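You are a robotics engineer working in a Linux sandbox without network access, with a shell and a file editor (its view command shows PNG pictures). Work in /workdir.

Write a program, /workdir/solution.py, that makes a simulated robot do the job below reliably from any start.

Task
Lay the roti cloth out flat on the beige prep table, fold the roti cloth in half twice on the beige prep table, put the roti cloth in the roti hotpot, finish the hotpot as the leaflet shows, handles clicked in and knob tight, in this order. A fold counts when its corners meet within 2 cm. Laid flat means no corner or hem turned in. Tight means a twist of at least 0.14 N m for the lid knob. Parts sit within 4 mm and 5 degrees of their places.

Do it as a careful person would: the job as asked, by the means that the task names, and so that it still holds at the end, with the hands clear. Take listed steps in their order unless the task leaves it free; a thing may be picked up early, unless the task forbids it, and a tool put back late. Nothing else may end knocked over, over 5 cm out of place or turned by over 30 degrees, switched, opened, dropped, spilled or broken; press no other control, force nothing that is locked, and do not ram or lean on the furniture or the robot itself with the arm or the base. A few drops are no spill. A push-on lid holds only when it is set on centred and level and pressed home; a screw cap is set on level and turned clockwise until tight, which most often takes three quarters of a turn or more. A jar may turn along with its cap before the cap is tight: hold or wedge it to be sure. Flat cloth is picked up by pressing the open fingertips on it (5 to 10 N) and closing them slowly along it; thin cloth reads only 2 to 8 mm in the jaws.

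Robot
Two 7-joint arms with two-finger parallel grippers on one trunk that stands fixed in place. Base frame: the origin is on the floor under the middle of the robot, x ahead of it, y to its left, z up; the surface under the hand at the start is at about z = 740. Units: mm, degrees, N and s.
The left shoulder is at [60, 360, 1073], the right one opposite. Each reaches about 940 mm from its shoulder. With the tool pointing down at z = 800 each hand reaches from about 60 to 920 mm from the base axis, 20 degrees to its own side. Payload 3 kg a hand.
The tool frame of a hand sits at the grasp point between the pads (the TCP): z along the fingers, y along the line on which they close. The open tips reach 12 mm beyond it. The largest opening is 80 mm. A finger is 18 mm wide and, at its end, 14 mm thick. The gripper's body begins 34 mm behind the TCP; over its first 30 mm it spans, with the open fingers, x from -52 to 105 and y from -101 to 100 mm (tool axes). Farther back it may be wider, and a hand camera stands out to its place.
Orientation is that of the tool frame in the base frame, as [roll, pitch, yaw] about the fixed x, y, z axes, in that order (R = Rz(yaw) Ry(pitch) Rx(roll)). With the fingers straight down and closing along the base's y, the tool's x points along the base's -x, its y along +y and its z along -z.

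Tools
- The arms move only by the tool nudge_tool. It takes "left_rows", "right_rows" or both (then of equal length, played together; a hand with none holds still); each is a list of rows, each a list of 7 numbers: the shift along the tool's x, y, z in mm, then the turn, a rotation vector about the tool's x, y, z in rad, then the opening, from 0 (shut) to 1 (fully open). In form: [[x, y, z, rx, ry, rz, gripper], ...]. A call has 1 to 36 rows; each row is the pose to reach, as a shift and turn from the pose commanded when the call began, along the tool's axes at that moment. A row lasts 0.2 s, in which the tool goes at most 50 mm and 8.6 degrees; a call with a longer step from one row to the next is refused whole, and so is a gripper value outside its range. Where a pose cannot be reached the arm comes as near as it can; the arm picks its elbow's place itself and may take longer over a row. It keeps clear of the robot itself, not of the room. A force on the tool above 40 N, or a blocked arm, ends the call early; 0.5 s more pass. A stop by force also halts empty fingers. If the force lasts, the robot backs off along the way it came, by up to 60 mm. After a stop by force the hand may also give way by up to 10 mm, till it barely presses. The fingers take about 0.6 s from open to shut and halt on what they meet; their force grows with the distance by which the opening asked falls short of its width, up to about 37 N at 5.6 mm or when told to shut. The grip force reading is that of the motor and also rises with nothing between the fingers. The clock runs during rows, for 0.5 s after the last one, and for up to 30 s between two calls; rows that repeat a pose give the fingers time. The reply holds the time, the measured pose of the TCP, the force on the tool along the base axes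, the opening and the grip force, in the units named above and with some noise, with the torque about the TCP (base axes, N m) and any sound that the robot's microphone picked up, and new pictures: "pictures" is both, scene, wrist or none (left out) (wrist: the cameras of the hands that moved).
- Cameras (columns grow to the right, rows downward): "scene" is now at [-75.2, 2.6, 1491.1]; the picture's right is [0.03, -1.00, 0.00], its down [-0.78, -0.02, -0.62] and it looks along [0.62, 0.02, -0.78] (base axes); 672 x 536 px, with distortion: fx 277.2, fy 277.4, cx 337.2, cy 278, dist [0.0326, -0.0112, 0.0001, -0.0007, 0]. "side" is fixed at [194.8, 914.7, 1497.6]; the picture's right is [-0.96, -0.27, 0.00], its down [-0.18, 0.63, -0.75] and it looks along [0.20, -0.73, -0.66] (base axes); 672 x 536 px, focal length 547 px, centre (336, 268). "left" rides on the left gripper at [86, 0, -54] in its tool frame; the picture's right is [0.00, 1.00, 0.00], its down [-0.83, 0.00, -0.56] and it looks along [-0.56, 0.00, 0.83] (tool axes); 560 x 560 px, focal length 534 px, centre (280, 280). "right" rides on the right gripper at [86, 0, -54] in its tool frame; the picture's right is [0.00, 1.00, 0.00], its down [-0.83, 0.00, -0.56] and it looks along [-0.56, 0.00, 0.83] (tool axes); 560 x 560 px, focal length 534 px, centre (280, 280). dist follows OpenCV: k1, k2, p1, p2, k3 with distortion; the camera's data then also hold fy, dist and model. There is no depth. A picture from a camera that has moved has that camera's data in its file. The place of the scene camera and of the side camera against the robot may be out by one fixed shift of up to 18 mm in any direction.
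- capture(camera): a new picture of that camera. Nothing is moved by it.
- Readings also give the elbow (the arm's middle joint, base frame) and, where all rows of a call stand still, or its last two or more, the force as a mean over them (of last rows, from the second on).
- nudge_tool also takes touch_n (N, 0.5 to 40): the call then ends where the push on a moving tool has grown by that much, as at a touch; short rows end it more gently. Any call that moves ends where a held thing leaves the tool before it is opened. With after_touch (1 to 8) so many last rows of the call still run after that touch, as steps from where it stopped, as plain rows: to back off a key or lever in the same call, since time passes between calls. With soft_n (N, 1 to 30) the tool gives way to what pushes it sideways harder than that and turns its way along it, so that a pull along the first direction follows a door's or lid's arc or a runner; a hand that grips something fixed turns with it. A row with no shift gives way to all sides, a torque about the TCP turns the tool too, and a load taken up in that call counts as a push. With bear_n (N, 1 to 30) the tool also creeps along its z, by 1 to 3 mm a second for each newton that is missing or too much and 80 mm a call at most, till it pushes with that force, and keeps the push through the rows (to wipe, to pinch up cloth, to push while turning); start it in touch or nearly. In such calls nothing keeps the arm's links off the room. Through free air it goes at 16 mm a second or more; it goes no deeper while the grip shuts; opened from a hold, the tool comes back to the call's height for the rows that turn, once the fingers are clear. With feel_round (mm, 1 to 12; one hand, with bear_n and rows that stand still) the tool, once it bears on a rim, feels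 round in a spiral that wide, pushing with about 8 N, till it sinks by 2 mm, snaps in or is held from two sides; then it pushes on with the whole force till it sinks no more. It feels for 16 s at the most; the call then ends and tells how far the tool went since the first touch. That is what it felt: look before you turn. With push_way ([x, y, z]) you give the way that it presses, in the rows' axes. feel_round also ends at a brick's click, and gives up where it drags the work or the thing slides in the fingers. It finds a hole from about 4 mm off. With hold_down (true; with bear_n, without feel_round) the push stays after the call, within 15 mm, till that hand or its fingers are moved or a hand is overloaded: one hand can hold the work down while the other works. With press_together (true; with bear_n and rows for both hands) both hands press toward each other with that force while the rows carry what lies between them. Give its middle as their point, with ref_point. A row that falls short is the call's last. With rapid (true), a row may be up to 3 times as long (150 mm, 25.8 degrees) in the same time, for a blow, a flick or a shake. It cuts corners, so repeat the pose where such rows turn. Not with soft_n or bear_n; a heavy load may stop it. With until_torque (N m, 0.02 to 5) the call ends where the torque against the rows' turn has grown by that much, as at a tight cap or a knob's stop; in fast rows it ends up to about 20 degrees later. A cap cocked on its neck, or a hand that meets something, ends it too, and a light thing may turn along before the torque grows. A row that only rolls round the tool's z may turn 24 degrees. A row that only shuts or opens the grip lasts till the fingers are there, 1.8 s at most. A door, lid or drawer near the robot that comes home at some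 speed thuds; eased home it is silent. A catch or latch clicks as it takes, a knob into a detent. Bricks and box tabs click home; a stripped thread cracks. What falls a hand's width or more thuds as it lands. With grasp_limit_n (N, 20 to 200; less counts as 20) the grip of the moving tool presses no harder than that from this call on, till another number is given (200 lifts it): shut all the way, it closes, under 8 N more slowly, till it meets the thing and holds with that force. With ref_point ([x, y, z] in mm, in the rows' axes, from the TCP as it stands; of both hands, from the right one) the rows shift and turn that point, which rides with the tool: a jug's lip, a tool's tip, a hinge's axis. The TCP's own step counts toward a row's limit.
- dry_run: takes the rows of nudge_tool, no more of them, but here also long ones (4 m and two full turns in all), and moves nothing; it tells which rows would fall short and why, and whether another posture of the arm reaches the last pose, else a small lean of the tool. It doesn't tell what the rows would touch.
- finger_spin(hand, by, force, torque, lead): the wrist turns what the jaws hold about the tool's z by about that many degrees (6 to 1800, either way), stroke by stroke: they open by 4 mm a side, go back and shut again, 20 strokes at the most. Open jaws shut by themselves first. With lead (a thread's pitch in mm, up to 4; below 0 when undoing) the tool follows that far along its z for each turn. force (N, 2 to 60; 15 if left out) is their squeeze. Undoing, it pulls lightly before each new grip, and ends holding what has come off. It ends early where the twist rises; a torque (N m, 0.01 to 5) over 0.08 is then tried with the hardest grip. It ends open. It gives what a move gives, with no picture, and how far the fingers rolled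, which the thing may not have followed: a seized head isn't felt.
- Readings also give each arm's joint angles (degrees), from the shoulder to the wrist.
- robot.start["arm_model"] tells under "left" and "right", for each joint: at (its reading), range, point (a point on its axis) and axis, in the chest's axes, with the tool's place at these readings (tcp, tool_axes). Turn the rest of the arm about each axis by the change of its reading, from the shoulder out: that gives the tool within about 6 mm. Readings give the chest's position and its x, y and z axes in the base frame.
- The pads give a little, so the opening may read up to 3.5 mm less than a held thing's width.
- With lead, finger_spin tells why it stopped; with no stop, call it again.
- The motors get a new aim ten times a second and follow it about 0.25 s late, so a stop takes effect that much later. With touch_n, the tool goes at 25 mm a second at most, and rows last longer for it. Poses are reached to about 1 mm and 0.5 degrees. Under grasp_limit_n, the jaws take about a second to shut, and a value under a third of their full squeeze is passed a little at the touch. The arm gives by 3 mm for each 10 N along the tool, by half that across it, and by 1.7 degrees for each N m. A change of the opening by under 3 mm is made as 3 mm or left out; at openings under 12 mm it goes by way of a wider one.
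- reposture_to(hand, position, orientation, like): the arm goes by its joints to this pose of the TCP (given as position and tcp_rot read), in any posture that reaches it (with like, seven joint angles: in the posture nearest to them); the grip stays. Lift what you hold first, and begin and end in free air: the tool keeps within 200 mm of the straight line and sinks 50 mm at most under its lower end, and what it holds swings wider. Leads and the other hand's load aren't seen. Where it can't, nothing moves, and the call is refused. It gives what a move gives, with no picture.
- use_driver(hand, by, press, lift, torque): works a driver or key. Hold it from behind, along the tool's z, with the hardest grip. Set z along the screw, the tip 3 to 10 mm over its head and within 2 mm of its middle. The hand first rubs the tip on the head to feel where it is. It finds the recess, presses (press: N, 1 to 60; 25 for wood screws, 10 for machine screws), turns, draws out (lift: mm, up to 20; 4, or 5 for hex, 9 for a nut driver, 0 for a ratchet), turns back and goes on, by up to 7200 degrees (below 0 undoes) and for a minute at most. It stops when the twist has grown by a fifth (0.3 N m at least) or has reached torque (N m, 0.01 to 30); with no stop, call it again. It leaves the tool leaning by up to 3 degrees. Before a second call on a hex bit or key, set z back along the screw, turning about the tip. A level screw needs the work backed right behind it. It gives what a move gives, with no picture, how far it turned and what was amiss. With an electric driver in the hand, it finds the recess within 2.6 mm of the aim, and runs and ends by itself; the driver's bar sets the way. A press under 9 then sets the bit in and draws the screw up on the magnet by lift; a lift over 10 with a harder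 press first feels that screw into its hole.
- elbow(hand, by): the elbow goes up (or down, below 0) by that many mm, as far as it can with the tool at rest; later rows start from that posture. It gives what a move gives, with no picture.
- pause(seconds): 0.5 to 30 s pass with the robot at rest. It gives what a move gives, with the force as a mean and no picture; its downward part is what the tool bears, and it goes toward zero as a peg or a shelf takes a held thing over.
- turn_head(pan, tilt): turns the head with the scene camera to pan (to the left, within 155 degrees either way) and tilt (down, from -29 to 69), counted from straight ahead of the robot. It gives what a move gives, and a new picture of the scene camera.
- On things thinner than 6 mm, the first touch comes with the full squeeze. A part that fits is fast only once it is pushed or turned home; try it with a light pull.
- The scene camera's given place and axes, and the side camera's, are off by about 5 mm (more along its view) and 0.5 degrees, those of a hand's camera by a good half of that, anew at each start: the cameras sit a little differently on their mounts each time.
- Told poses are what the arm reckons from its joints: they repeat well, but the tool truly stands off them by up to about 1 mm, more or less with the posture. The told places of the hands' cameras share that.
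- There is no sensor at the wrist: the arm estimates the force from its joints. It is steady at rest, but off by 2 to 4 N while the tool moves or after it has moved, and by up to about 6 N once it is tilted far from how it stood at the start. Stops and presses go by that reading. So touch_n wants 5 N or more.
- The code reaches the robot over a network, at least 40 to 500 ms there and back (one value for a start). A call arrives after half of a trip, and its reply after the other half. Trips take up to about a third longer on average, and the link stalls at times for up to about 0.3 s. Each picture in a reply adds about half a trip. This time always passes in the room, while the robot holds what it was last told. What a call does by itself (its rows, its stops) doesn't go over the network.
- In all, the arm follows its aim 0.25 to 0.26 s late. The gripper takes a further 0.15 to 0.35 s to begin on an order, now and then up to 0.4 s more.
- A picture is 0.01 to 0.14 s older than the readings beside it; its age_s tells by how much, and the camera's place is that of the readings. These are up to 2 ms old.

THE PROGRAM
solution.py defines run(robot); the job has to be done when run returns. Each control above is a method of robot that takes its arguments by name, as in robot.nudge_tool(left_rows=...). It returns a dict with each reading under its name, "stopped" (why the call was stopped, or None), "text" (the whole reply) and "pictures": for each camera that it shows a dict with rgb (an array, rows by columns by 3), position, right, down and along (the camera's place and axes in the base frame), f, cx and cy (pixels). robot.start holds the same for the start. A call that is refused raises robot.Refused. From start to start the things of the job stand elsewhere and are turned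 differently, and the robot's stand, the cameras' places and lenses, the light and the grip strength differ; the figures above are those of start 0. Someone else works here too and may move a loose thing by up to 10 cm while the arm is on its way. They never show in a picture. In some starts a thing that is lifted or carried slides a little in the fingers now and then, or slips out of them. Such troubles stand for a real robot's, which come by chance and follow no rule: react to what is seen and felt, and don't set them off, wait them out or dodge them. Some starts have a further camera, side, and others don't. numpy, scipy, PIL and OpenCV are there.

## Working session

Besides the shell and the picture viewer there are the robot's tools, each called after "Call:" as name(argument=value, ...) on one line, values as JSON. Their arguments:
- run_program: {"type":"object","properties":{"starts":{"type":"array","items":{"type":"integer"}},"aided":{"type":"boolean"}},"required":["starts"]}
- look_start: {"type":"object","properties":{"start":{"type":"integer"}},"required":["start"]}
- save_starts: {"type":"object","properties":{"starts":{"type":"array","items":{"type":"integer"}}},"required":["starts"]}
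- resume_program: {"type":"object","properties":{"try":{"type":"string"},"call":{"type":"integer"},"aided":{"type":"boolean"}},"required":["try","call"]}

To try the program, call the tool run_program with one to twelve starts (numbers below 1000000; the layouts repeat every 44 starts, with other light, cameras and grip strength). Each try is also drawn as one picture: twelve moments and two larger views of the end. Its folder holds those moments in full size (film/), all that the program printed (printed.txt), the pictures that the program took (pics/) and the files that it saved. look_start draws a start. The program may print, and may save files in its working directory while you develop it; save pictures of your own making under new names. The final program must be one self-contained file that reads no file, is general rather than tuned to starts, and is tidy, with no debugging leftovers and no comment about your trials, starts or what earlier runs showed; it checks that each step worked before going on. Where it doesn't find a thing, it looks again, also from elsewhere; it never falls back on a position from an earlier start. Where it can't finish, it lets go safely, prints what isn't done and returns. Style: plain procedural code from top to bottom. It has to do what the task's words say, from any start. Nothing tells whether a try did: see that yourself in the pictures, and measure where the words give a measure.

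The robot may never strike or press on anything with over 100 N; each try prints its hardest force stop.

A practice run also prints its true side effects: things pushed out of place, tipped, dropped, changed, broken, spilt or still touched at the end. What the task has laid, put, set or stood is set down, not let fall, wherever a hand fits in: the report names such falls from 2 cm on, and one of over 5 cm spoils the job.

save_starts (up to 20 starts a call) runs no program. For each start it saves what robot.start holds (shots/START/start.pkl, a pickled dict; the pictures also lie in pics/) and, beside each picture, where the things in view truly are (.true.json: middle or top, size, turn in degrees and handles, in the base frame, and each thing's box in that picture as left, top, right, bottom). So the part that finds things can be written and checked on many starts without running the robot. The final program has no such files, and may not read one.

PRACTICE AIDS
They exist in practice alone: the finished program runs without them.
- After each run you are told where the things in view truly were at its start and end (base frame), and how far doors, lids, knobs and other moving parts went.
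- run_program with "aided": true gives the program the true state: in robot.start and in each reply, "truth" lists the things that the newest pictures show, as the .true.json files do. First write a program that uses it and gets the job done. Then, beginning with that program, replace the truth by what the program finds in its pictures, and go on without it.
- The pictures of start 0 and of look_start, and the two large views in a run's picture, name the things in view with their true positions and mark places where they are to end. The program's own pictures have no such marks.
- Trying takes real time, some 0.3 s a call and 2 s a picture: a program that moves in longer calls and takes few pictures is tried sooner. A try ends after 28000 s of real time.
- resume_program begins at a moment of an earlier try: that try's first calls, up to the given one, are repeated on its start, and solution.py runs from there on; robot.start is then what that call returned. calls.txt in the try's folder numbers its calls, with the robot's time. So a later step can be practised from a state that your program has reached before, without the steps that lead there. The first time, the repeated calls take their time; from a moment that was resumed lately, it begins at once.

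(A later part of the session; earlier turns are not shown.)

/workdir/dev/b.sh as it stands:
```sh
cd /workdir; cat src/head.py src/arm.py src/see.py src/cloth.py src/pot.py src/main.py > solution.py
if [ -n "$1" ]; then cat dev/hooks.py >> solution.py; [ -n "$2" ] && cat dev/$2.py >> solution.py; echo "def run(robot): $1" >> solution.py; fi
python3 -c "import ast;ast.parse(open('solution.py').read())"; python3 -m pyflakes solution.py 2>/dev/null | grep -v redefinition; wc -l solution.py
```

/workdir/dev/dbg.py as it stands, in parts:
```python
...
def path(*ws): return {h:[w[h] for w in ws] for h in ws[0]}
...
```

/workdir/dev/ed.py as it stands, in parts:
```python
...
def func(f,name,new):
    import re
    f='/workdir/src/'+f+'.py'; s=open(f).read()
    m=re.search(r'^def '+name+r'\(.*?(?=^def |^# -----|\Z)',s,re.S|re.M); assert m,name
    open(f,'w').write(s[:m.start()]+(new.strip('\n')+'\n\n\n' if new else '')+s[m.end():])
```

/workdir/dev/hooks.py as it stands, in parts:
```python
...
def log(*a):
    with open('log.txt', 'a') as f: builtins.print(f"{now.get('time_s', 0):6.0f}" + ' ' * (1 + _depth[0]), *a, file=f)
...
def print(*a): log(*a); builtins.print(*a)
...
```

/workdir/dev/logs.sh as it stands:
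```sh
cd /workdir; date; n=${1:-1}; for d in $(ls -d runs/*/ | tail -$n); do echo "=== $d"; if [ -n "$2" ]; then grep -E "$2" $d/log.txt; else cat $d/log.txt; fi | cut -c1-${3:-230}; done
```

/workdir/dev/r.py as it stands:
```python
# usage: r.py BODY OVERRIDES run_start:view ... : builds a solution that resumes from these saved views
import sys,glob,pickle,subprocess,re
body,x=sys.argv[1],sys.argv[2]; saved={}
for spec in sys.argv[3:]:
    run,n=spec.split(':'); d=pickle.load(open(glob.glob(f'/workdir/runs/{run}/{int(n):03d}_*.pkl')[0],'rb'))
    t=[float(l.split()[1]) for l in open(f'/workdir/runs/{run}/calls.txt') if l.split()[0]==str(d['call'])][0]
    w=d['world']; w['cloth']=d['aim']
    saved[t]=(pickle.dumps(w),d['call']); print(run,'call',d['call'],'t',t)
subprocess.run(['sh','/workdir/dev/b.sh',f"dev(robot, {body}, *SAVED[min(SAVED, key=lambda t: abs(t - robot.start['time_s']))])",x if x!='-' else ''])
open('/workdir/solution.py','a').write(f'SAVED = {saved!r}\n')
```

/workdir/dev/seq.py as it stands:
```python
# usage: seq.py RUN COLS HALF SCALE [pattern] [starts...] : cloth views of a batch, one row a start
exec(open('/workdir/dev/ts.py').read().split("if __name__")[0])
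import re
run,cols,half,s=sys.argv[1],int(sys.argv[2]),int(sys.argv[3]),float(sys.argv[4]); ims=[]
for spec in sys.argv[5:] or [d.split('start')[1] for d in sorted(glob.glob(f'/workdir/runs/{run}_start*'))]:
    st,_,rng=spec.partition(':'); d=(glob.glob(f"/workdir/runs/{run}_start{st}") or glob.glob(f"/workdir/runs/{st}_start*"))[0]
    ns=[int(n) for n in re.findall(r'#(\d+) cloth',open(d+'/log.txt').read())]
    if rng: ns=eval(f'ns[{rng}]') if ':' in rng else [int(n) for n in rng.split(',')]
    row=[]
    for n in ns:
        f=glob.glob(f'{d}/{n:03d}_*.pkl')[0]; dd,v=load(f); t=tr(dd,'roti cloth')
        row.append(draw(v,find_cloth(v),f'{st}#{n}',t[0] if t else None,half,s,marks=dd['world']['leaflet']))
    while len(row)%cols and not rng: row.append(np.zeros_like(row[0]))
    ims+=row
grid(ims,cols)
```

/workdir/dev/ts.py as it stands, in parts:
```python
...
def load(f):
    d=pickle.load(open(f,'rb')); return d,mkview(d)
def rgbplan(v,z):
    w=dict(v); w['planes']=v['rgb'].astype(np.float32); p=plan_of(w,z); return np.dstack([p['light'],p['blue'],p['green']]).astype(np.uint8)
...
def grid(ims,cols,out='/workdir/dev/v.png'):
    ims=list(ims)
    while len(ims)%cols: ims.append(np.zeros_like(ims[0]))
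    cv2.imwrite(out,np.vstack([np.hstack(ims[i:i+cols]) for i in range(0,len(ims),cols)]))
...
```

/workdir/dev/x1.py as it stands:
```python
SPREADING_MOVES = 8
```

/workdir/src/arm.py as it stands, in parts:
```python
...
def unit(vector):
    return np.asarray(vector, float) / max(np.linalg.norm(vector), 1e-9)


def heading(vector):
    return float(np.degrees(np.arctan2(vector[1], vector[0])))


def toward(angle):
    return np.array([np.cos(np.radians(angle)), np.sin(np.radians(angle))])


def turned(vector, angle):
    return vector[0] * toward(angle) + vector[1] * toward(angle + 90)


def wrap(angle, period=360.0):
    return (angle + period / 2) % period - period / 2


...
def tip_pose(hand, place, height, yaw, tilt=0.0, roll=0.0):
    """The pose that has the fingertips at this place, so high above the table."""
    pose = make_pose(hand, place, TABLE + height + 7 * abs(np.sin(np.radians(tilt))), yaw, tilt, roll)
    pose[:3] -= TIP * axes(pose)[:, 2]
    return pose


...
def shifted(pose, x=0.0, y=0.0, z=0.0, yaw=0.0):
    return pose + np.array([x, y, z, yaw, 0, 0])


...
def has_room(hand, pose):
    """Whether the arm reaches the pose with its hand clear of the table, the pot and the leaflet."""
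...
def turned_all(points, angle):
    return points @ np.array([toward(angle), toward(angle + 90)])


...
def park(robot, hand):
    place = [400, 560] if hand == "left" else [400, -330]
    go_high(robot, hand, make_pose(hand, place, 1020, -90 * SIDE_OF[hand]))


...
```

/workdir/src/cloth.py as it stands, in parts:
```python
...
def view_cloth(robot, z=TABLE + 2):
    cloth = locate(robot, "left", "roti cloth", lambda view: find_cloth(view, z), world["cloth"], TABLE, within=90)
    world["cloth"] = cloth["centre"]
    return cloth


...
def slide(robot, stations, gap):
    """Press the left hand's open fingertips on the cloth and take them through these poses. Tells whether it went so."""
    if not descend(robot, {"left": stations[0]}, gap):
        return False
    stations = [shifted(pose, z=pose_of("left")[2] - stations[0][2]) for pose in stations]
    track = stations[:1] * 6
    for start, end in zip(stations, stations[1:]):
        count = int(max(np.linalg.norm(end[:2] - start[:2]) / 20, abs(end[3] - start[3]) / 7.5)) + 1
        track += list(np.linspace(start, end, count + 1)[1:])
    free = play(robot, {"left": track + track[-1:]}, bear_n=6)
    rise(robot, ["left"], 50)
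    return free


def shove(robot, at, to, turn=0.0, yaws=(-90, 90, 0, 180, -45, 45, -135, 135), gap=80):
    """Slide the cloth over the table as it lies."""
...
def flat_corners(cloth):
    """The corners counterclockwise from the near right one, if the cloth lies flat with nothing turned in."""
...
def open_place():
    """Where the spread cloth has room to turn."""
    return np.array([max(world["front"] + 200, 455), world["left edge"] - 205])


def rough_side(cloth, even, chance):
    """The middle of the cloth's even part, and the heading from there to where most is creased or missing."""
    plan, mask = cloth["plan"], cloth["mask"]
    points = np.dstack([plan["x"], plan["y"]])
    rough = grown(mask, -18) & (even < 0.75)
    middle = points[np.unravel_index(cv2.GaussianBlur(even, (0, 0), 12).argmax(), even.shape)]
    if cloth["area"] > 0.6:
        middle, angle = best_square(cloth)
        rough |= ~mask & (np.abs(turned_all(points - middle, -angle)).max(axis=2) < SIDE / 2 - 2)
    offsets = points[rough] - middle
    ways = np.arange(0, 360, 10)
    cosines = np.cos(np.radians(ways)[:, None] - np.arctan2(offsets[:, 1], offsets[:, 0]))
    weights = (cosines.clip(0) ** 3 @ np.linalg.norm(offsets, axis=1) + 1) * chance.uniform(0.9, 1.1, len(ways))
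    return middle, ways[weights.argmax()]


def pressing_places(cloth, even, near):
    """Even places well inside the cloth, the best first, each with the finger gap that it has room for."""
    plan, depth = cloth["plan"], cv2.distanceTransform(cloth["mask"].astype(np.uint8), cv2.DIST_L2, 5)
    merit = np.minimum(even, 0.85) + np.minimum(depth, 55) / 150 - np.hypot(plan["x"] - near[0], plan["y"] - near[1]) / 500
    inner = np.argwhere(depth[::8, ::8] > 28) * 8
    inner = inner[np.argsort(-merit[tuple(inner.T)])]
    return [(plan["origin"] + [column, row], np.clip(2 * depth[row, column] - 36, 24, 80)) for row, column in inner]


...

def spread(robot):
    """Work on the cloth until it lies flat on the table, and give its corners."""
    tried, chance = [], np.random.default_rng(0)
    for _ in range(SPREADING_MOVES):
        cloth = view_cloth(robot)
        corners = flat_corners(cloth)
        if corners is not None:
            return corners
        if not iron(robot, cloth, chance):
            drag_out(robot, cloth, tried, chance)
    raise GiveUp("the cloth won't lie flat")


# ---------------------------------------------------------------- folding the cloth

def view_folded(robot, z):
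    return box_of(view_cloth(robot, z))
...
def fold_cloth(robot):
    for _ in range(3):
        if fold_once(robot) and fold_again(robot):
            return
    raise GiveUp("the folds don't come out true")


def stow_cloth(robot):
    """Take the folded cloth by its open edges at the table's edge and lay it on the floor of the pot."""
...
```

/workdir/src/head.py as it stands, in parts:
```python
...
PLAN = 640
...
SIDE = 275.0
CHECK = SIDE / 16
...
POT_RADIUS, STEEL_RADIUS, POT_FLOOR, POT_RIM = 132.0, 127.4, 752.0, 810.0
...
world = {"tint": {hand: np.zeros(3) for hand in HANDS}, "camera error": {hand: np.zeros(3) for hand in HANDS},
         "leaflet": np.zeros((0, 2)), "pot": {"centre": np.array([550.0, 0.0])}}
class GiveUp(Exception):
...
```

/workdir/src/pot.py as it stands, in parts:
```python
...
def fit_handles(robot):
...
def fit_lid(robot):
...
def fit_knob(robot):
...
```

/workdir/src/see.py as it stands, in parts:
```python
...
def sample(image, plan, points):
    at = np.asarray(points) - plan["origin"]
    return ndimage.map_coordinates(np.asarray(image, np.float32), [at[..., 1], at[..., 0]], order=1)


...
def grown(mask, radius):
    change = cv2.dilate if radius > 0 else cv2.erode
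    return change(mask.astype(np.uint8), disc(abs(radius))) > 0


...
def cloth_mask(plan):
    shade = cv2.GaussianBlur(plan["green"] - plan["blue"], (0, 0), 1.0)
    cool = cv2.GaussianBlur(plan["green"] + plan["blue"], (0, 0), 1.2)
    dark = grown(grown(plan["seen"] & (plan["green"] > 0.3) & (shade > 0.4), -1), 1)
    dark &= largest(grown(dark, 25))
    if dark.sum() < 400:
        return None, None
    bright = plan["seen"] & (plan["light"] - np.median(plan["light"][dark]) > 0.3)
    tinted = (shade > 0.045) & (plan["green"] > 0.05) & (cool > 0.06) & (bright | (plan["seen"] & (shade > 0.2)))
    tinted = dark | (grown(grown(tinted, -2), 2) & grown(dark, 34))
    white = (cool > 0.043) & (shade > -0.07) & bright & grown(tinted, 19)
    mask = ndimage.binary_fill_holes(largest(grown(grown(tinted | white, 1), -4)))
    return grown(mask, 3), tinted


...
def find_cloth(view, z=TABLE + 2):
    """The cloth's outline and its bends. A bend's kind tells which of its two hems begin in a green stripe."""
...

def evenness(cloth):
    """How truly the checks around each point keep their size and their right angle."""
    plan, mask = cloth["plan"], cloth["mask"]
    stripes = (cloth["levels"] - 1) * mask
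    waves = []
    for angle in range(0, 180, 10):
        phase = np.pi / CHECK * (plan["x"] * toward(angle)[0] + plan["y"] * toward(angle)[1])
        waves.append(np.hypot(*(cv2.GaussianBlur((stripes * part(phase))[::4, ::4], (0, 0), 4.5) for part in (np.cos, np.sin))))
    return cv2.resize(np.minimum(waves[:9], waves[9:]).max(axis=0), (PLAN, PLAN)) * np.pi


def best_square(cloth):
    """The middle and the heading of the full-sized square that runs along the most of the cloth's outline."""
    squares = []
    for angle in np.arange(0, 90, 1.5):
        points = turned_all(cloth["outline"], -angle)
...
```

View /workdir/dev/v.png

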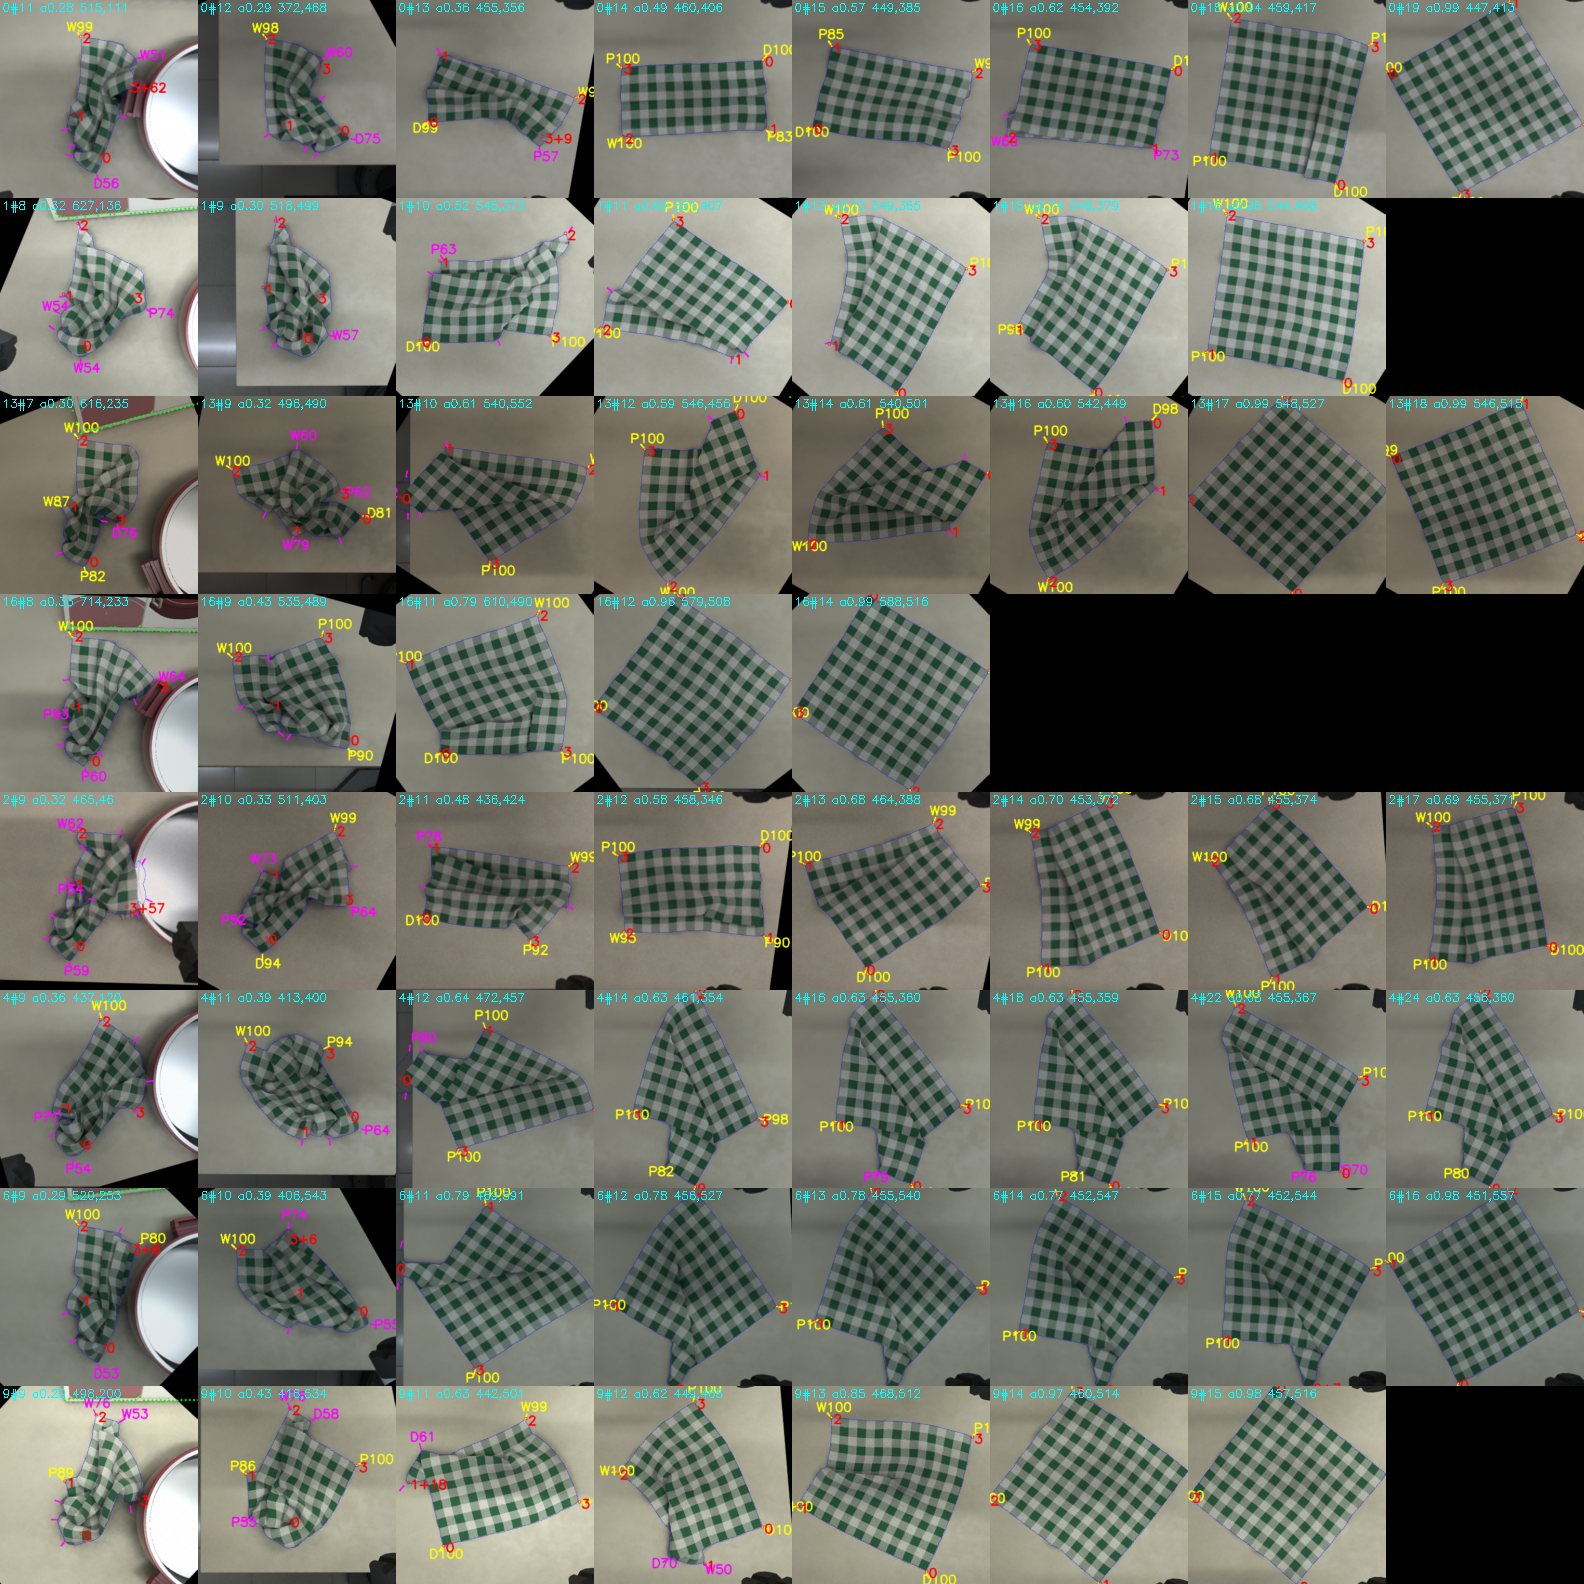

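```bash
cd /workdir; python3 - <<'E'
import sys; sys.path.insert(0,'/workdir/dev'); from ed import *
sub('see','''    white = (cool > 0.043) & (shade > -0.07) & bright & grown(tinted, 19)
''','''    on_table = ((plan["x"] > world["front"]) & (plan["y"] < world["left edge"])
                & (np.hypot(plan["x"] - world["pot"]["centre"][0], plan["y"] - world["pot"]["centre"][1]) > POT_RADIUS + 10))
    white = (cool > 0.043) & (shade > -0.07) & bright & on_table & grown(tinted, 19)
''')
func('see','evenness','''
def evenness(cloth):
    """How truly the checks around each point keep their size and their right angle: about 1 where the cloth is smooth."""
    plan, mask = cloth["plan"], cloth["mask"]

    def around(image):
        return cv2.GaussianBlur((image * mask)[::4, ::4].astype(np.float32), (0, 0), 4.5)

    waves = []
    for angle in range(0, 180, 10):
        phase = np.pi / CHECK * (plan["x"] * toward(angle)[0] + plan["y"] * toward(angle)[1])
        waves.append(np.hypot(*(around((cloth["levels"] - 1) * part(phase)) for part in (np.cos, np.sin))))
    even = np.pi * np.minimum(waves[:9], waves[9:]).max(axis=0) / np.maximum(around(mask), 0.6)
    return cv2.resize(even, (PLAN, PLAN)) * mask
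''')
sub('cloth','track + track[-1:]}, bear_n=6)','track + track[-1:]}, bear_n=8)')
func('cloth','rough_side','''
def rough_side(cloth, even):
    """The middle of the cloth's smooth part, and the heading from there to where most is creased or missing."""
    plan, mask = cloth["plan"], cloth["mask"]
    points = np.dstack([plan["x"], plan["y"]])
    rough = grown(mask, -15) & (even < 0.75)
    middle = points[np.unravel_index(cv2.GaussianBlur(even, (0, 0), 15).argmax(), even.shape)]
    if cloth["area"] > 0.6:
        middle, angle = best_square(cloth)
        rough |= ~mask & (np.abs(turned_all(points - middle, -angle)).max(axis=2) < SIDE / 2 - 2)
    offsets, ways = points[rough] - middle, np.arange(0, 360, 10)
    cosines = np.cos(np.radians(ways)[:, None] - np.arctan2(offsets[:, 1], offsets[:, 0]))
    return middle, ways[(cosines.clip(0) ** 3 @ np.linalg.norm(offsets, axis=1)).argmax()]


def choose_stroke(cloth, even, strokes, idle):
    """Where to press the cloth and which way to draw it out, after so many strokes of which the last few were idle."""
    middle, way = rough_side(cloth, even)
    points = np.column_stack([cloth["plan"]["x"][cloth["mask"]], cloth["plan"]["y"][cloth["mask"]]])
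    spreads, ways = np.linalg.eigh(np.cov(points.T))
    pleated = spreads[0] < 0.8 * spreads[1]
    if strokes == 0 and cloth["area"] < 0.6 or not pleated and idle < 2:
        return middle - 30 * (cloth["area"] > 0.6) * toward(way), way
    across = heading(ways[:, 0])
    way = -90 + 50 * (idle // 2) if idle else way
    way = way + wrap(across - way, 180) if pleated and idle < 4 else way
    depths = points @ toward(way)
    return points[depths < depths.min() + 70].mean(axis=0), way
''')
func('cloth','pressing_places','''
def pressing_places(cloth, even, near, way):
    """Places and finger gaps, the best first, at which both fingertips stand on smooth cloth across this heading."""
    plan, depth = cloth["plan"], cv2.distanceTransform(cloth["mask"].astype(np.uint8), cv2.DIST_L2, 5)
    places, choices = plan["origin"] + 8 * np.argwhere(depth[::8, ::8] > 20)[:, ::-1], []
    for gap in (80, 52, 28):
        tips = [places + side * (gap / 2 + 7) * toward(way + 90) for side in (-1, 1)]
        smooth, inside = (np.minimum(*(sample(image, plan, tip) for tip in tips)) for image in (even, depth))
        merits = np.minimum(smooth, 0.85) + gap / 400 - np.linalg.norm(places - near, axis=1) / 220
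        choices += [(merit, place, gap) for merit, place in zip(merits[inside > 15], places[inside > 15])]
    return [choice[1:] for choice in sorted(choices, key=lambda choice: -choice[0])]
''')
func('cloth','iron','''
def iron(robot, cloth, strokes, idle):
    """Slide the creased side of the cloth over the table's left edge, so that it falls open, and draw it back."""
    even, centre, place = evenness(cloth), cloth["centre"], open_place()
    near, way = choose_stroke(cloth, even, strokes, idle)
    turn = wrap(90 - way)
    for (pin, gap), yaw in itertools.product(pressing_places(cloth, even, near, way), (-90, 90, -65, 65, -115, 115)):
        start = tip_pose("left", pin, 5, yaw - turn)
        stations = [start] + [shifted(start, *(place + turned(pin - centre, angle) - pin), yaw=angle)
                              for angle in np.linspace(0, turn, int(abs(turn) / 14) + 2)]
        brink = world["left edge"] - 25 - (gap / 2 + 14) * abs(toward(yaw)[0])
        length = SIDE * 2 ** 0.5 - ((pin - cloth["outline"]) @ toward(way)).max()
        stations += [shifted(stations[-1], y=y - stations[-1][1]) for y in [brink] * 4 + [world["left edge"] - length - 25]]
        if all(has_room("left", pose) for pose in stations):
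            world["cloth"] = stations[-1][:2] + [0, length - 195]
            return slide(robot, stations, gap)
    return False


def fetch_heap(robot, cloth):
    """Draw the heap by its smoothest part to where it has room."""
    even, place = evenness(cloth), open_place()
    near, way = rough_side(cloth, even)
    return any(shove(robot, pin, place + 50 * unit(place - cloth["centre"]), yaws=(way, way + 180, way + 30, way - 30), gap=gap)
               for pin, gap in pressing_places(cloth, even, near, way))
''')
func('cloth','spread','''
def spread(robot):
    """Work on the cloth until it lies flat on the table, and give its corners."""
    strokes, idle, area = 0, 0, 0.0
    for _ in range(SPREADING_MOVES):
        cloth = view_cloth(robot)
        corners = flat_corners(cloth)
        if corners is not None:
            return corners
        if cloth["area"] < 0.6 and np.linalg.norm(open_place() - cloth["centre"]) > 140 and fetch_heap(robot, cloth):
            continue
        idle = 0 if cloth["area"] > area + 0.15 * (1 - area) else idle + 1
        iron(robot, cloth, strokes, idle)
        strokes, area = strokes + 1, cloth["area"]
    raise GiveUp("the cloth won't lie flat")
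''')
E
cat > dev/t8.py <<'E'
exec(open('/workdir/dev/ts.py').read().split("if __name__")[0])
import time,re
rec=[]
def slide(robot,st,gap): rec.append((st,gap)); return True
ims=[]
for st in sys.argv[2:]:
  dd=f'/workdir/runs/{sys.argv[1]}_start{st}'
  for i,n in enumerate(re.findall(r'#(\d+) cloth',open(dd+'/log.txt').read())[:6]):
    d,v=load(glob.glob(f'{dd}/{int(n):03d}_*.pkl')[0]); world.update(d['world']); c=find_cloth(v); t=time.time(); rec.clear()
    r=fetch_heap(None,c) if i==0 else iron(None,c,i-1,0)
    if not r or time.time()-t>1: print(st,n,r,time.time()-t)
    rgb=rgbplan(v,742).copy(); o=c['plan']['origin']
    if rec:
        s,g=rec[0]; way=90-(s[-1][3]-s[0][3]) if i else heading(s[-1]-s[0]); P=lambda q:tuple(np.int32(q-o).tolist())
        for k in (-1,1): cv2.circle(rgb,P(s[0][:2]+k*(g/2+7)*toward(s[0][3]+90)),8,(0,0,255),-1)
        cv2.line(rgb,P(s[0][:2]),P(s[0][:2]+120*toward(way)),(0,255,255),3)
    im=cv2.getRectSubPix(rgb,(400,400),tuple(map(float,c['centre']-o))).transpose(1,0,2)[::-1,::-1]
    ims.append(cv2.resize(im,None,fx=.45,fy=.45,interpolation=cv2.INTER_AREA))
grid(ims,6)
E
python3 dev/t8.py 063 0 1 2 4 6 13; grep -h "cloth a=" runs/063_start{1,16,9}/log.txt | grep "a=0.9" | sed 's/box.*(call/(call/'
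```

```text
2 9 False 0.7249114513397217
   163   #16 cloth a=0.96 [544,409] P100 W100 P100 D100 (call 61)
   103   #12 cloth a=0.96 [580,509] W100 P100 D100 P100 (call 39)
   127   #14 cloth a=0.99 [589,516] P100 D100 P100 W100 (call 48)
   140   #14 cloth a=0.97 [461,514] D100 P100 W100 P100 (call 53)
   165   #15 cloth a=0.98 [457,517] D100 P100 W100 P100 (call 60)
```

View /workdir/dev/v.png

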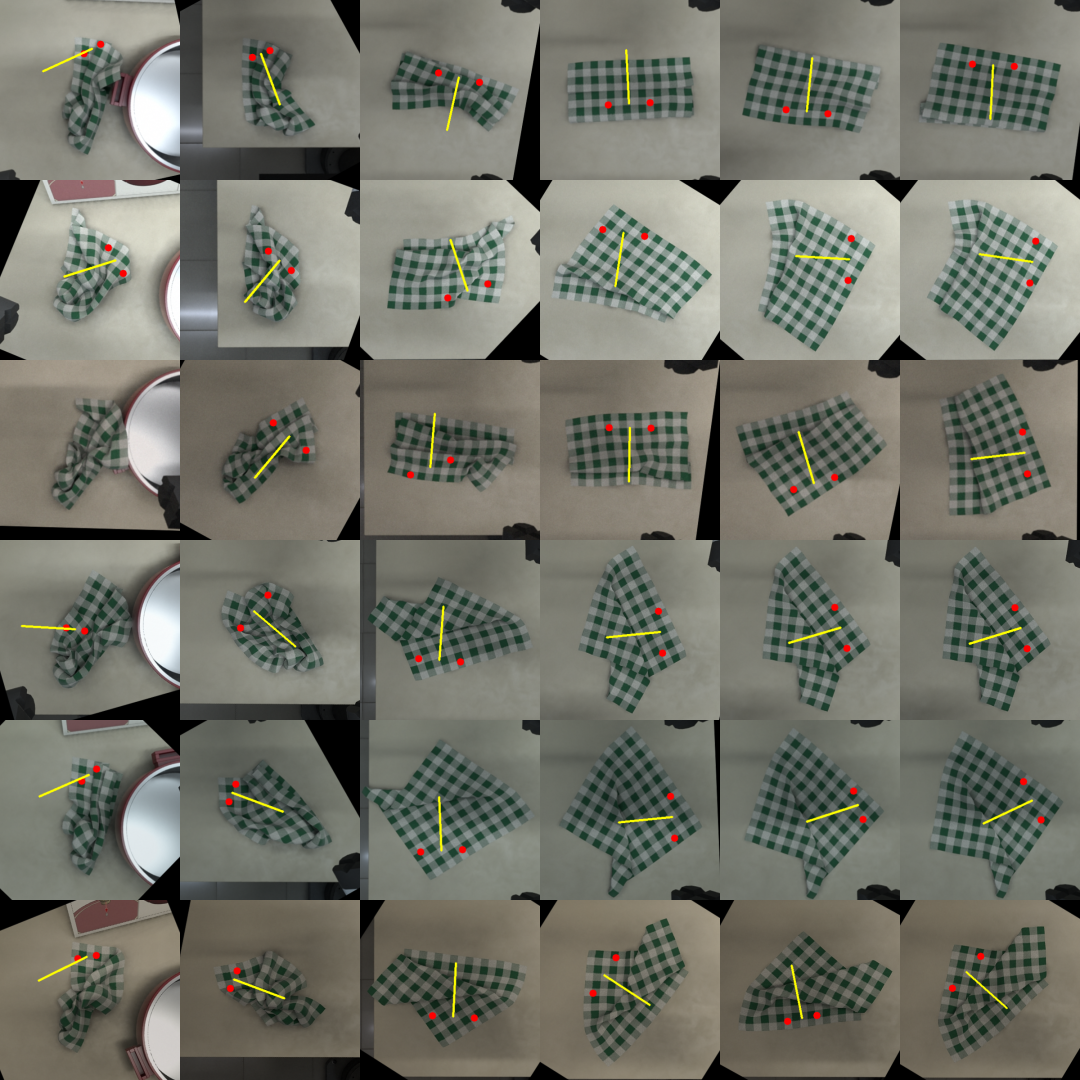

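```bash
cd /workdir; python3 - <<'E'
import sys; sys.path.insert(0,'/workdir/dev'); from ed import *
func('cloth','pressing_places','''
def pressing_places(cloth, even, near, yaws):
    """Places, finger gaps and yaws, the best first, at which both fingertips stand on smooth cloth."""
    plan, depth = cloth["plan"], cv2.distanceTransform(cloth["mask"].astype(np.uint8), cv2.DIST_L2, 5)
    places, choices = plan["origin"] + 8 * np.argwhere(depth[::8, ::8] > 20)[:, ::-1], []
    for gap, yaw in itertools.product((80, 52, 28), yaws):
        tips = [places + side * (gap / 2 + 7) * toward(yaw + 90) for side in (-1, 1)]
        smooth, inside = (np.minimum(*(sample(image, plan, tip) for tip in tips)) for image in (even, depth))
        merits = np.minimum(smooth, 0.85) + gap / 400 - np.linalg.norm(places - near, axis=1) / 220
        choices += [(merit, place, gap, yaw) for merit, place in zip(merits[inside > 15], places[inside > 15])]
    return [choice[1:] for choice in sorted(choices, key=lambda choice: -choice[0])]
''')
sub('cloth','for (pin, gap), yaw in itertools.product(pressing_places(cloth, even, near, way), (-90, 90, -65, 65, -115, 115)):','for (pin, gap, _), yaw in itertools.product(pressing_places(cloth, even, near, [way]), (-90, 90)):')
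sub('cloth','''        brink = world["left edge"] - 25 - (gap / 2 + 14) * abs(toward(yaw)[0])
''','')
sub('cloth','''for y in [brink] * 4 + [world["left edge"] - length - 25]]''','''for y in world["left edge"] - np.array([27] * 4 + [length + 25])]''')
func('cloth','fetch_heap','''
def fetch_heap(robot, cloth):
    """Draw the heap by its smoothest part to where it has room."""
    even, place = evenness(cloth), open_place()
    return any(shove(robot, pin, place + 50 * unit(place - cloth["centre"]), yaws=(yaw, yaw - 180), gap=gap)
               for pin, gap, yaw in pressing_places(cloth, even, rough_side(cloth, even)[0], range(0, 180, 30)))
''')
E
python3 dev/t8.py 063 0 1 2 4 6 13
cat > dev/x3.py <<'E'
def cloth_test(robot):
    fold_cloth(robot); stow_cloth(robot)
E
python3 dev/r.py cloth_test x3 063_start16:14 063_start1:16 063_start9:15 063_start0:19
```

```text
1197 solution.py
063_start16 call 48 t 127.2
063_start1 call 61 t 163.5
063_start9 call 60 t 164.8
063_start0 call 76 t 240.1
```

Call:
resume_program(try="063_start16", call=48, aided=true)

```text
start 16: the program ran to its end; ended at 293 s after 64 calls; force stops 0; side effects: none; picture: runs/064_start16/film.png
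truly, at the start (base frame, mm): roti cloth middle [696.0, 237.0, 755.0], its own corners [[586.0, 251.0, 741.0], [689.0, 285.0, 741.0], [826.0, 284.0, 741.0], [729.0, 120.0, 741.0]], 35% lying open; beige prep table top [795.0, -80.0, 740.0], turned -90.0 degrees; roti hotpot top [617.0, 20.0, 752.0], turned 145.0 degrees; roti hotpot middle [617.0, 20.0, 775.0], turned 145.0 degrees; hotpot lid middle [625.0, -594.0, 758.0], turned -160.0 degrees; lid knob middle [536.0, -298.0, 758.0], turned -90.0 degrees; hotpot handle middle [584.0, -298.0, 778.0], turned -90.0 degrees; hotpot handle middle [648.0, -299.0, 778.0], turned -90.0 degrees; handle tray middle [596.0, -298.0, 750.0], turned -90.0 degrees
truly, at the end (base frame, mm): roti cloth middle [616.0, 39.0, 756.0], its own corners [[554.0, 113.0, 753.0], [553.0, 100.0, 754.0], [555.0, 100.0, 753.0], [555.0, 104.0, 756.0]], 27% lying open; beige prep table top [795.0, -80.0, 740.0], turned -90.0 degrees; roti hotpot top [617.0, 20.0, 752.0], turned 145.0 degrees; roti hotpot middle [617.0, 20.0, 775.0], turned 145.0 degrees; hotpot lid middle [625.0, -594.0, 758.0], turned -160.0 degrees; lid knob middle [536.0, -298.0, 758.0], turned -90.0 degrees; hotpot handle middle [584.0, -298.0, 778.0], turned -90.0 degrees; hotpot handle middle [648.0, -299.0, 778.0], turned -90.0 degrees; handle tray middle [596.0, -298.0, 750.0], turned -90.0 degrees
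```

```bash
cd /workdir; sh dev/logs.sh 1 "" 200; python3 dev/seq.py x 6 190 0.65 064
```

```text
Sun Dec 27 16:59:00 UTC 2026
=== runs/064_start16/
   127  fold_once (call 48)
   127   spread (call 48)
   128    #1 cloth a=0.99 [589,516] D100 P100 W100 P100 box [276.3,275.7,57.4] ('[[779,560,741],[631,327,741],[401,479,741],[553,703,741]]', 1.0, 747.0) (call 50)
   128    -> [[401.7,478.7],[627.8,327.3],[777.6,559.4],[550.7,702.2]] gaps 80.2 80.2
   128   square_up (call 50)
   138    slide [568,461,-90] [552,331,-57] gap 80 True 
   138    -> True gaps 80.2 80.2
   138   spread (call 54)
   142    #2 cloth a=1.00 [543,391] P100 D100 P100 W100 box [278.3,273.5,88.2] ('[[685,526,741],[679,253,741],[404,260,741],[417,533,741]]', 0.99, 747.0) (call 56)
   142    -> [[403.3,260.7],[674.8,251.3],[684.5,525.8],[415.2,533.7]] gaps 80.2 80.2
   142   pinch {right:[539.7,273.9,756,87.7,-10,0] left:[549.1,509.8,755,-92.3,0,0]} (call 56)
   152    -> True gaps 1.9 1.9
   160   let_cloth_go (call 61)
   170   #3 cloth a=0.51 [489,400] P100 D99 P100 W100 box [277,138.2,89.7] ('[[561,539,741],[559,263,742],[554,261,741],[553,535,741]]', 0.53, 755.0) (call 68)
   170   -> True gaps 80.2 50.2
   170  fold_again (call 68)
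   170   push_over_edge 275 (call 68)
   172    reposture left [-44.5,-44,50.1,144.9,-0.2,55.5,-107.3] [-9.8,-28.8,20,143.6,-27.9,61.2,-85.3]
   174    #4 cloth a=0.51 [489,400] P100 D99 P100 W100 box [276.9,137.9,89.6] ('[[561,539,741],[559,263,742],[554,261,741],[553,535,741]]', 0.53, 755.0) (call 71)
   183    slide [490,475,-90] [488,679,-90] gap 80 True 
   186    #5 cloth a=0.50 [489,601] P100 D98 W100 box [276.5,138.7,90.3] ('[[558,742,737],[560,467,742],[556,465,741],[551,739,737]]', 0.52, 751.0) (call 77)
   186    -> [[489.5,464.8],0.3] gaps 80.2 50.2
   186   scoop 508.9 (call 77)
   195    -> 2.3 gaps 2.3 50.2
   210   #6 cloth a=0.26 [488,523] P90 W96 P100 D100 box [140,140,90] ('[[557,451,741],[561,468,742],[557,467,741],[554,456,743]]', 0.27, 758.0) (call 84)
   210   -> True gaps 79.4 50.2
   210  stow_cloth (call 84)
   211   #7 cloth a=0.26 [489,523] P88 W92 P100 D99 box [140,140,90] ('[[557,451,741],[561,468,742],[557,467,741],[554,456,743]]', 0.27, 758.0) (call 86)
   224   slide [488,522,-135] [488,522,45] gap 80 True 
   233   reposture left [149.9,15.2,-121,122,18.9,32.5,-187.2] [45.4,-8,-12.9,122.8,-9.3,31.1,-167.6]
   237   #8 hotpot {centre:[615.4,20.1] sockets:55.2 radius:127.3} ('err', '[-1.6,0.1]', 145.0)
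   237   push_over_edge 133.5 (call 94)
   241    #9 cloth a=0.26 [484,522] P100 D100 P85 W77 box [141,141,90] ('[[420,594,741],[417,576,742],[420,577,741],[423,588,743]]', 0.27, 759.0) (call 96)
   250    slide [485,524,-90] [485,679,-90] gap 80 True 
   252    #10 cloth a=0.25 [485,675] P100 D100 W75 box [140.4,139.3,1.4] ('[[419,747,735],[417,730,741],[420,731,739],[422,741,738]]', 0.25, 759.0) (call 102)
   252    -> [[486.8,607.6],1.4] gaps 79.4 50.2
   252   scoop 469.7 (call 102)
   262    -> 3.4 gaps 3.4 50.2
   287   #11 cloth a=0.21 [622,44] D95 box [139.5,137.3,88.3] ('[[554,113,753],[553,100,754],[555,100,753],[555,104,756]]', 0.27, 773.0) (call 111)
   293  END cpu 6 {left:[1.6,4,0.5] right:[0,0,0]}Traceback (most recent call last):
  File "/workdir/dev/seq.py", line 12, in <module>
    row.append(draw(v,find_cloth(v),f'{st}#{n}',t[0] if t else None,half,s,marks=dd['world']['leaflet']))
                      ~~~~~~~~~~^^^
  File "<string>", line 245, in find_cloth
  File "<string>", line 207, in cloth_mask
KeyError: 'front'
```

View /workdir/dev/v.png

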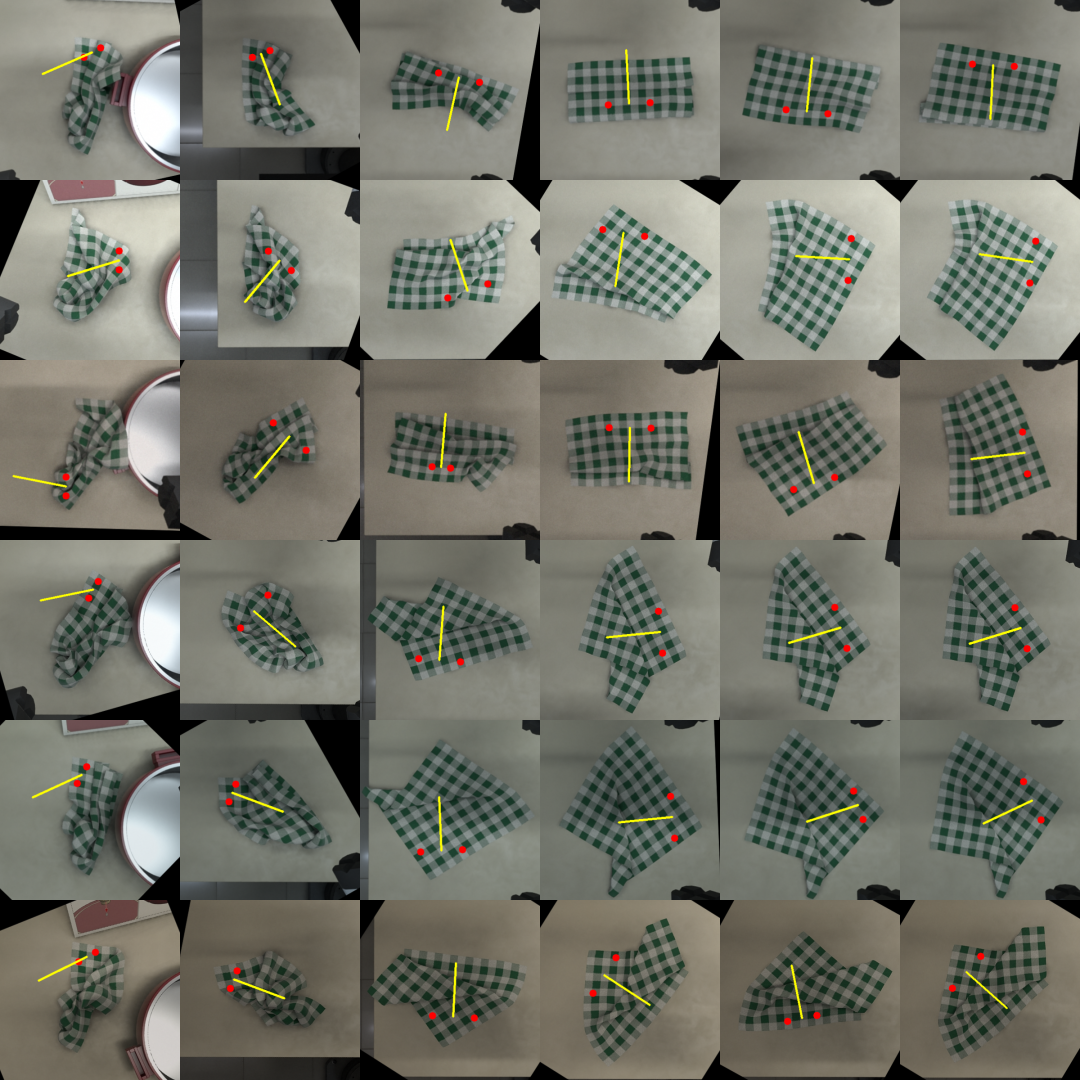

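```bash
cd /workdir; sed -i 's/^    d=pickle.load(open(f,.rb.)); return d,mkview(d)/    d=pickle.load(open(f,"rb")); world.update(d.get("world",{})); return d,mkview(d)/' dev/ts.py; python3 dev/seq.py x 4 150 1.0 064:3,5,6,7,9,10,11
cat > dev/x3.py <<'E'
def cloth_test(robot):
    fold_cloth(robot); stow_cloth(robot)
def pot_test(robot):
    fit_handles(robot); fit_lid(robot); fit_knob(robot); park(robot, 'right')
E
python3 dev/r.py pot_test x3 064_start16:11
```

```text
1199 solution.py
064_start16 call 111 t 287.4
```

View /workdir/dev/v.png

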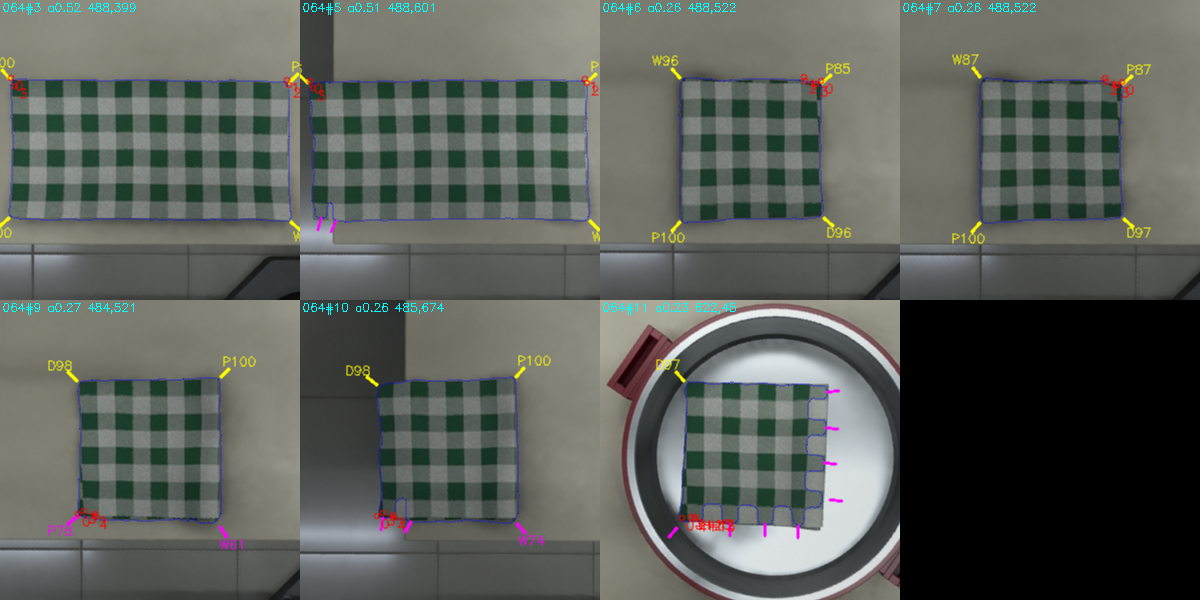

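Call:
resume_program(try="064_start16", call=111, aided=true)

```text
start 16: the program ran to its end; ended at 407 s after 52 calls; force stops 0; side effects: hotpot lid is still touched; picture: runs/065_start16/film.png
truly, at the start (base frame, mm): roti cloth middle [696.0, 237.0, 755.0], its own corners [[586.0, 251.0, 741.0], [689.0, 285.0, 741.0], [826.0, 284.0, 741.0], [729.0, 120.0, 741.0]], 35% lying open; beige prep table top [795.0, -80.0, 740.0], turned -90.0 degrees; roti hotpot top [617.0, 20.0, 752.0], turned 145.0 degrees; roti hotpot middle [617.0, 20.0, 775.0], turned 145.0 degrees; hotpot lid middle [625.0, -594.0, 758.0], turned -160.0 degrees; lid knob middle [536.0, -298.0, 758.0], turned -90.0 degrees; hotpot handle middle [584.0, -298.0, 778.0], turned -90.0 degrees; hotpot handle middle [648.0, -299.0, 778.0], turned -90.0 degrees; handle tray middle [596.0, -298.0, 750.0], turned -90.0 degrees
truly, at the end (base frame, mm): roti cloth middle [616.0, 40.0, 755.0], its own corners [[554.0, 114.0, 753.0], [553.0, 101.0, 754.0], [555.0, 101.0, 753.0], [555.0, 105.0, 756.0]], 26% lying open; beige prep table top [795.0, -80.0, 740.0], turned -90.0 degrees; roti hotpot top [619.0, 22.0, 752.0], turned 145.0 degrees; roti hotpot middle [619.0, 22.0, 775.0], turned 145.0 degrees; hotpot lid middle [617.0, 20.0, 829.0], turned -159.0 degrees; lid knob middle [536.0, -298.0, 758.0], turned -90.0 degrees; hotpot handle middle [651.0, -50.0, 784.0], turned -59.0 degrees; hotpot handle middle [534.0, -101.0, 813.0], turned -35.0 degrees; hotpot leaflet middle [930.0, 85.0, 873.0], turned -91.0 degrees; handle tray middle [596.0, -298.0, 750.0], turned -90.0 degrees
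GiveUp the lid doesn't sink into the pot
```

```bash
cd /workdir; sh dev/logs.sh 1 "" 170 | sed 's/ gaps .*//'
```

```text
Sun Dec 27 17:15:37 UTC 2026
=== runs/065_start16/
   287  fit_handles (call 111)
   297   #2 handle tray {centre:[592.2,-299.9]} ('err', '[-3.8,-1.9]', -90.0)
   299   #3 lid knob {centre:[531.8,-298] size:[29.9,29.3] heading:108.4} ('err', '[-4.2,-0]', -90.0)
   299   calibrate right _ [531.8,-298] 773 (call 118)
   310    -> [535.5,-297.8]
   314   #6 hotpot {centre:[616,19.4] sockets:55.5 radius:128.8} ('err', '[-1,-0.6]', 145.0)
   314   take handle _ [612.2,-299.9] 809 802 40 11.5 _ (call 124)
   319    #8 handle {centre:[583.9,-298.6] size:[65.6,11.5] heading:89.6} ('err', '[-0.1,-0.6]', -90.0)
   326    -> [583.9,-298.6]
   327   !! stopped in row 9 (right hand): the held thing left the tool; the commanded pose is now the measured one (call 133)
   330   press_down 24 (call 133)
   332    -> 835.6
   339   #9 hotpot {centre:[616.1,19.4] sockets:55.8 radius:127.5} ('err', '[-0.9,-0.6]', 145.0)
   339   take handle _ [612.2,-299.9] 809 802 40 11.5 _ (call 138)
   344    #11 handle {centre:[648.2,-298.1] size:[65.8,12.1] heading:89.8} ('err', '[0.2,0.9]', -90.0)
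   351    -> [648.2,-298.1]
   355   press_down 24 (call 147)
   355    !! heard: snap (call 148)
   358    -> 837.6
   361  fit_lid (call 150)
   365   #12 hotpot {centre:[616.5,19.2] sockets:56.2 radius:127.4} ('err', '[-0.5,0.2]', 146.0)
   365   take lid _ [622.2,-579.9] 776 779 25 5.3 _ (call 152)
   370    #14 lid {centre:[623.7,-593.6] radius:106.8} ('err', '[-1.3,0.4]', -160.0)
   379    -> [623.7,-593.6]
   388   press_down 8 (call 161)
   390    -> 851
   390   press_down 10 (call 162)
   407    -> 850.4
   407  GiveUp the lid doesn't sink into the pot
   407  END cpu 5 {left:[1.6,4,0.5] right:[2.2,2.8,4.2]}
```

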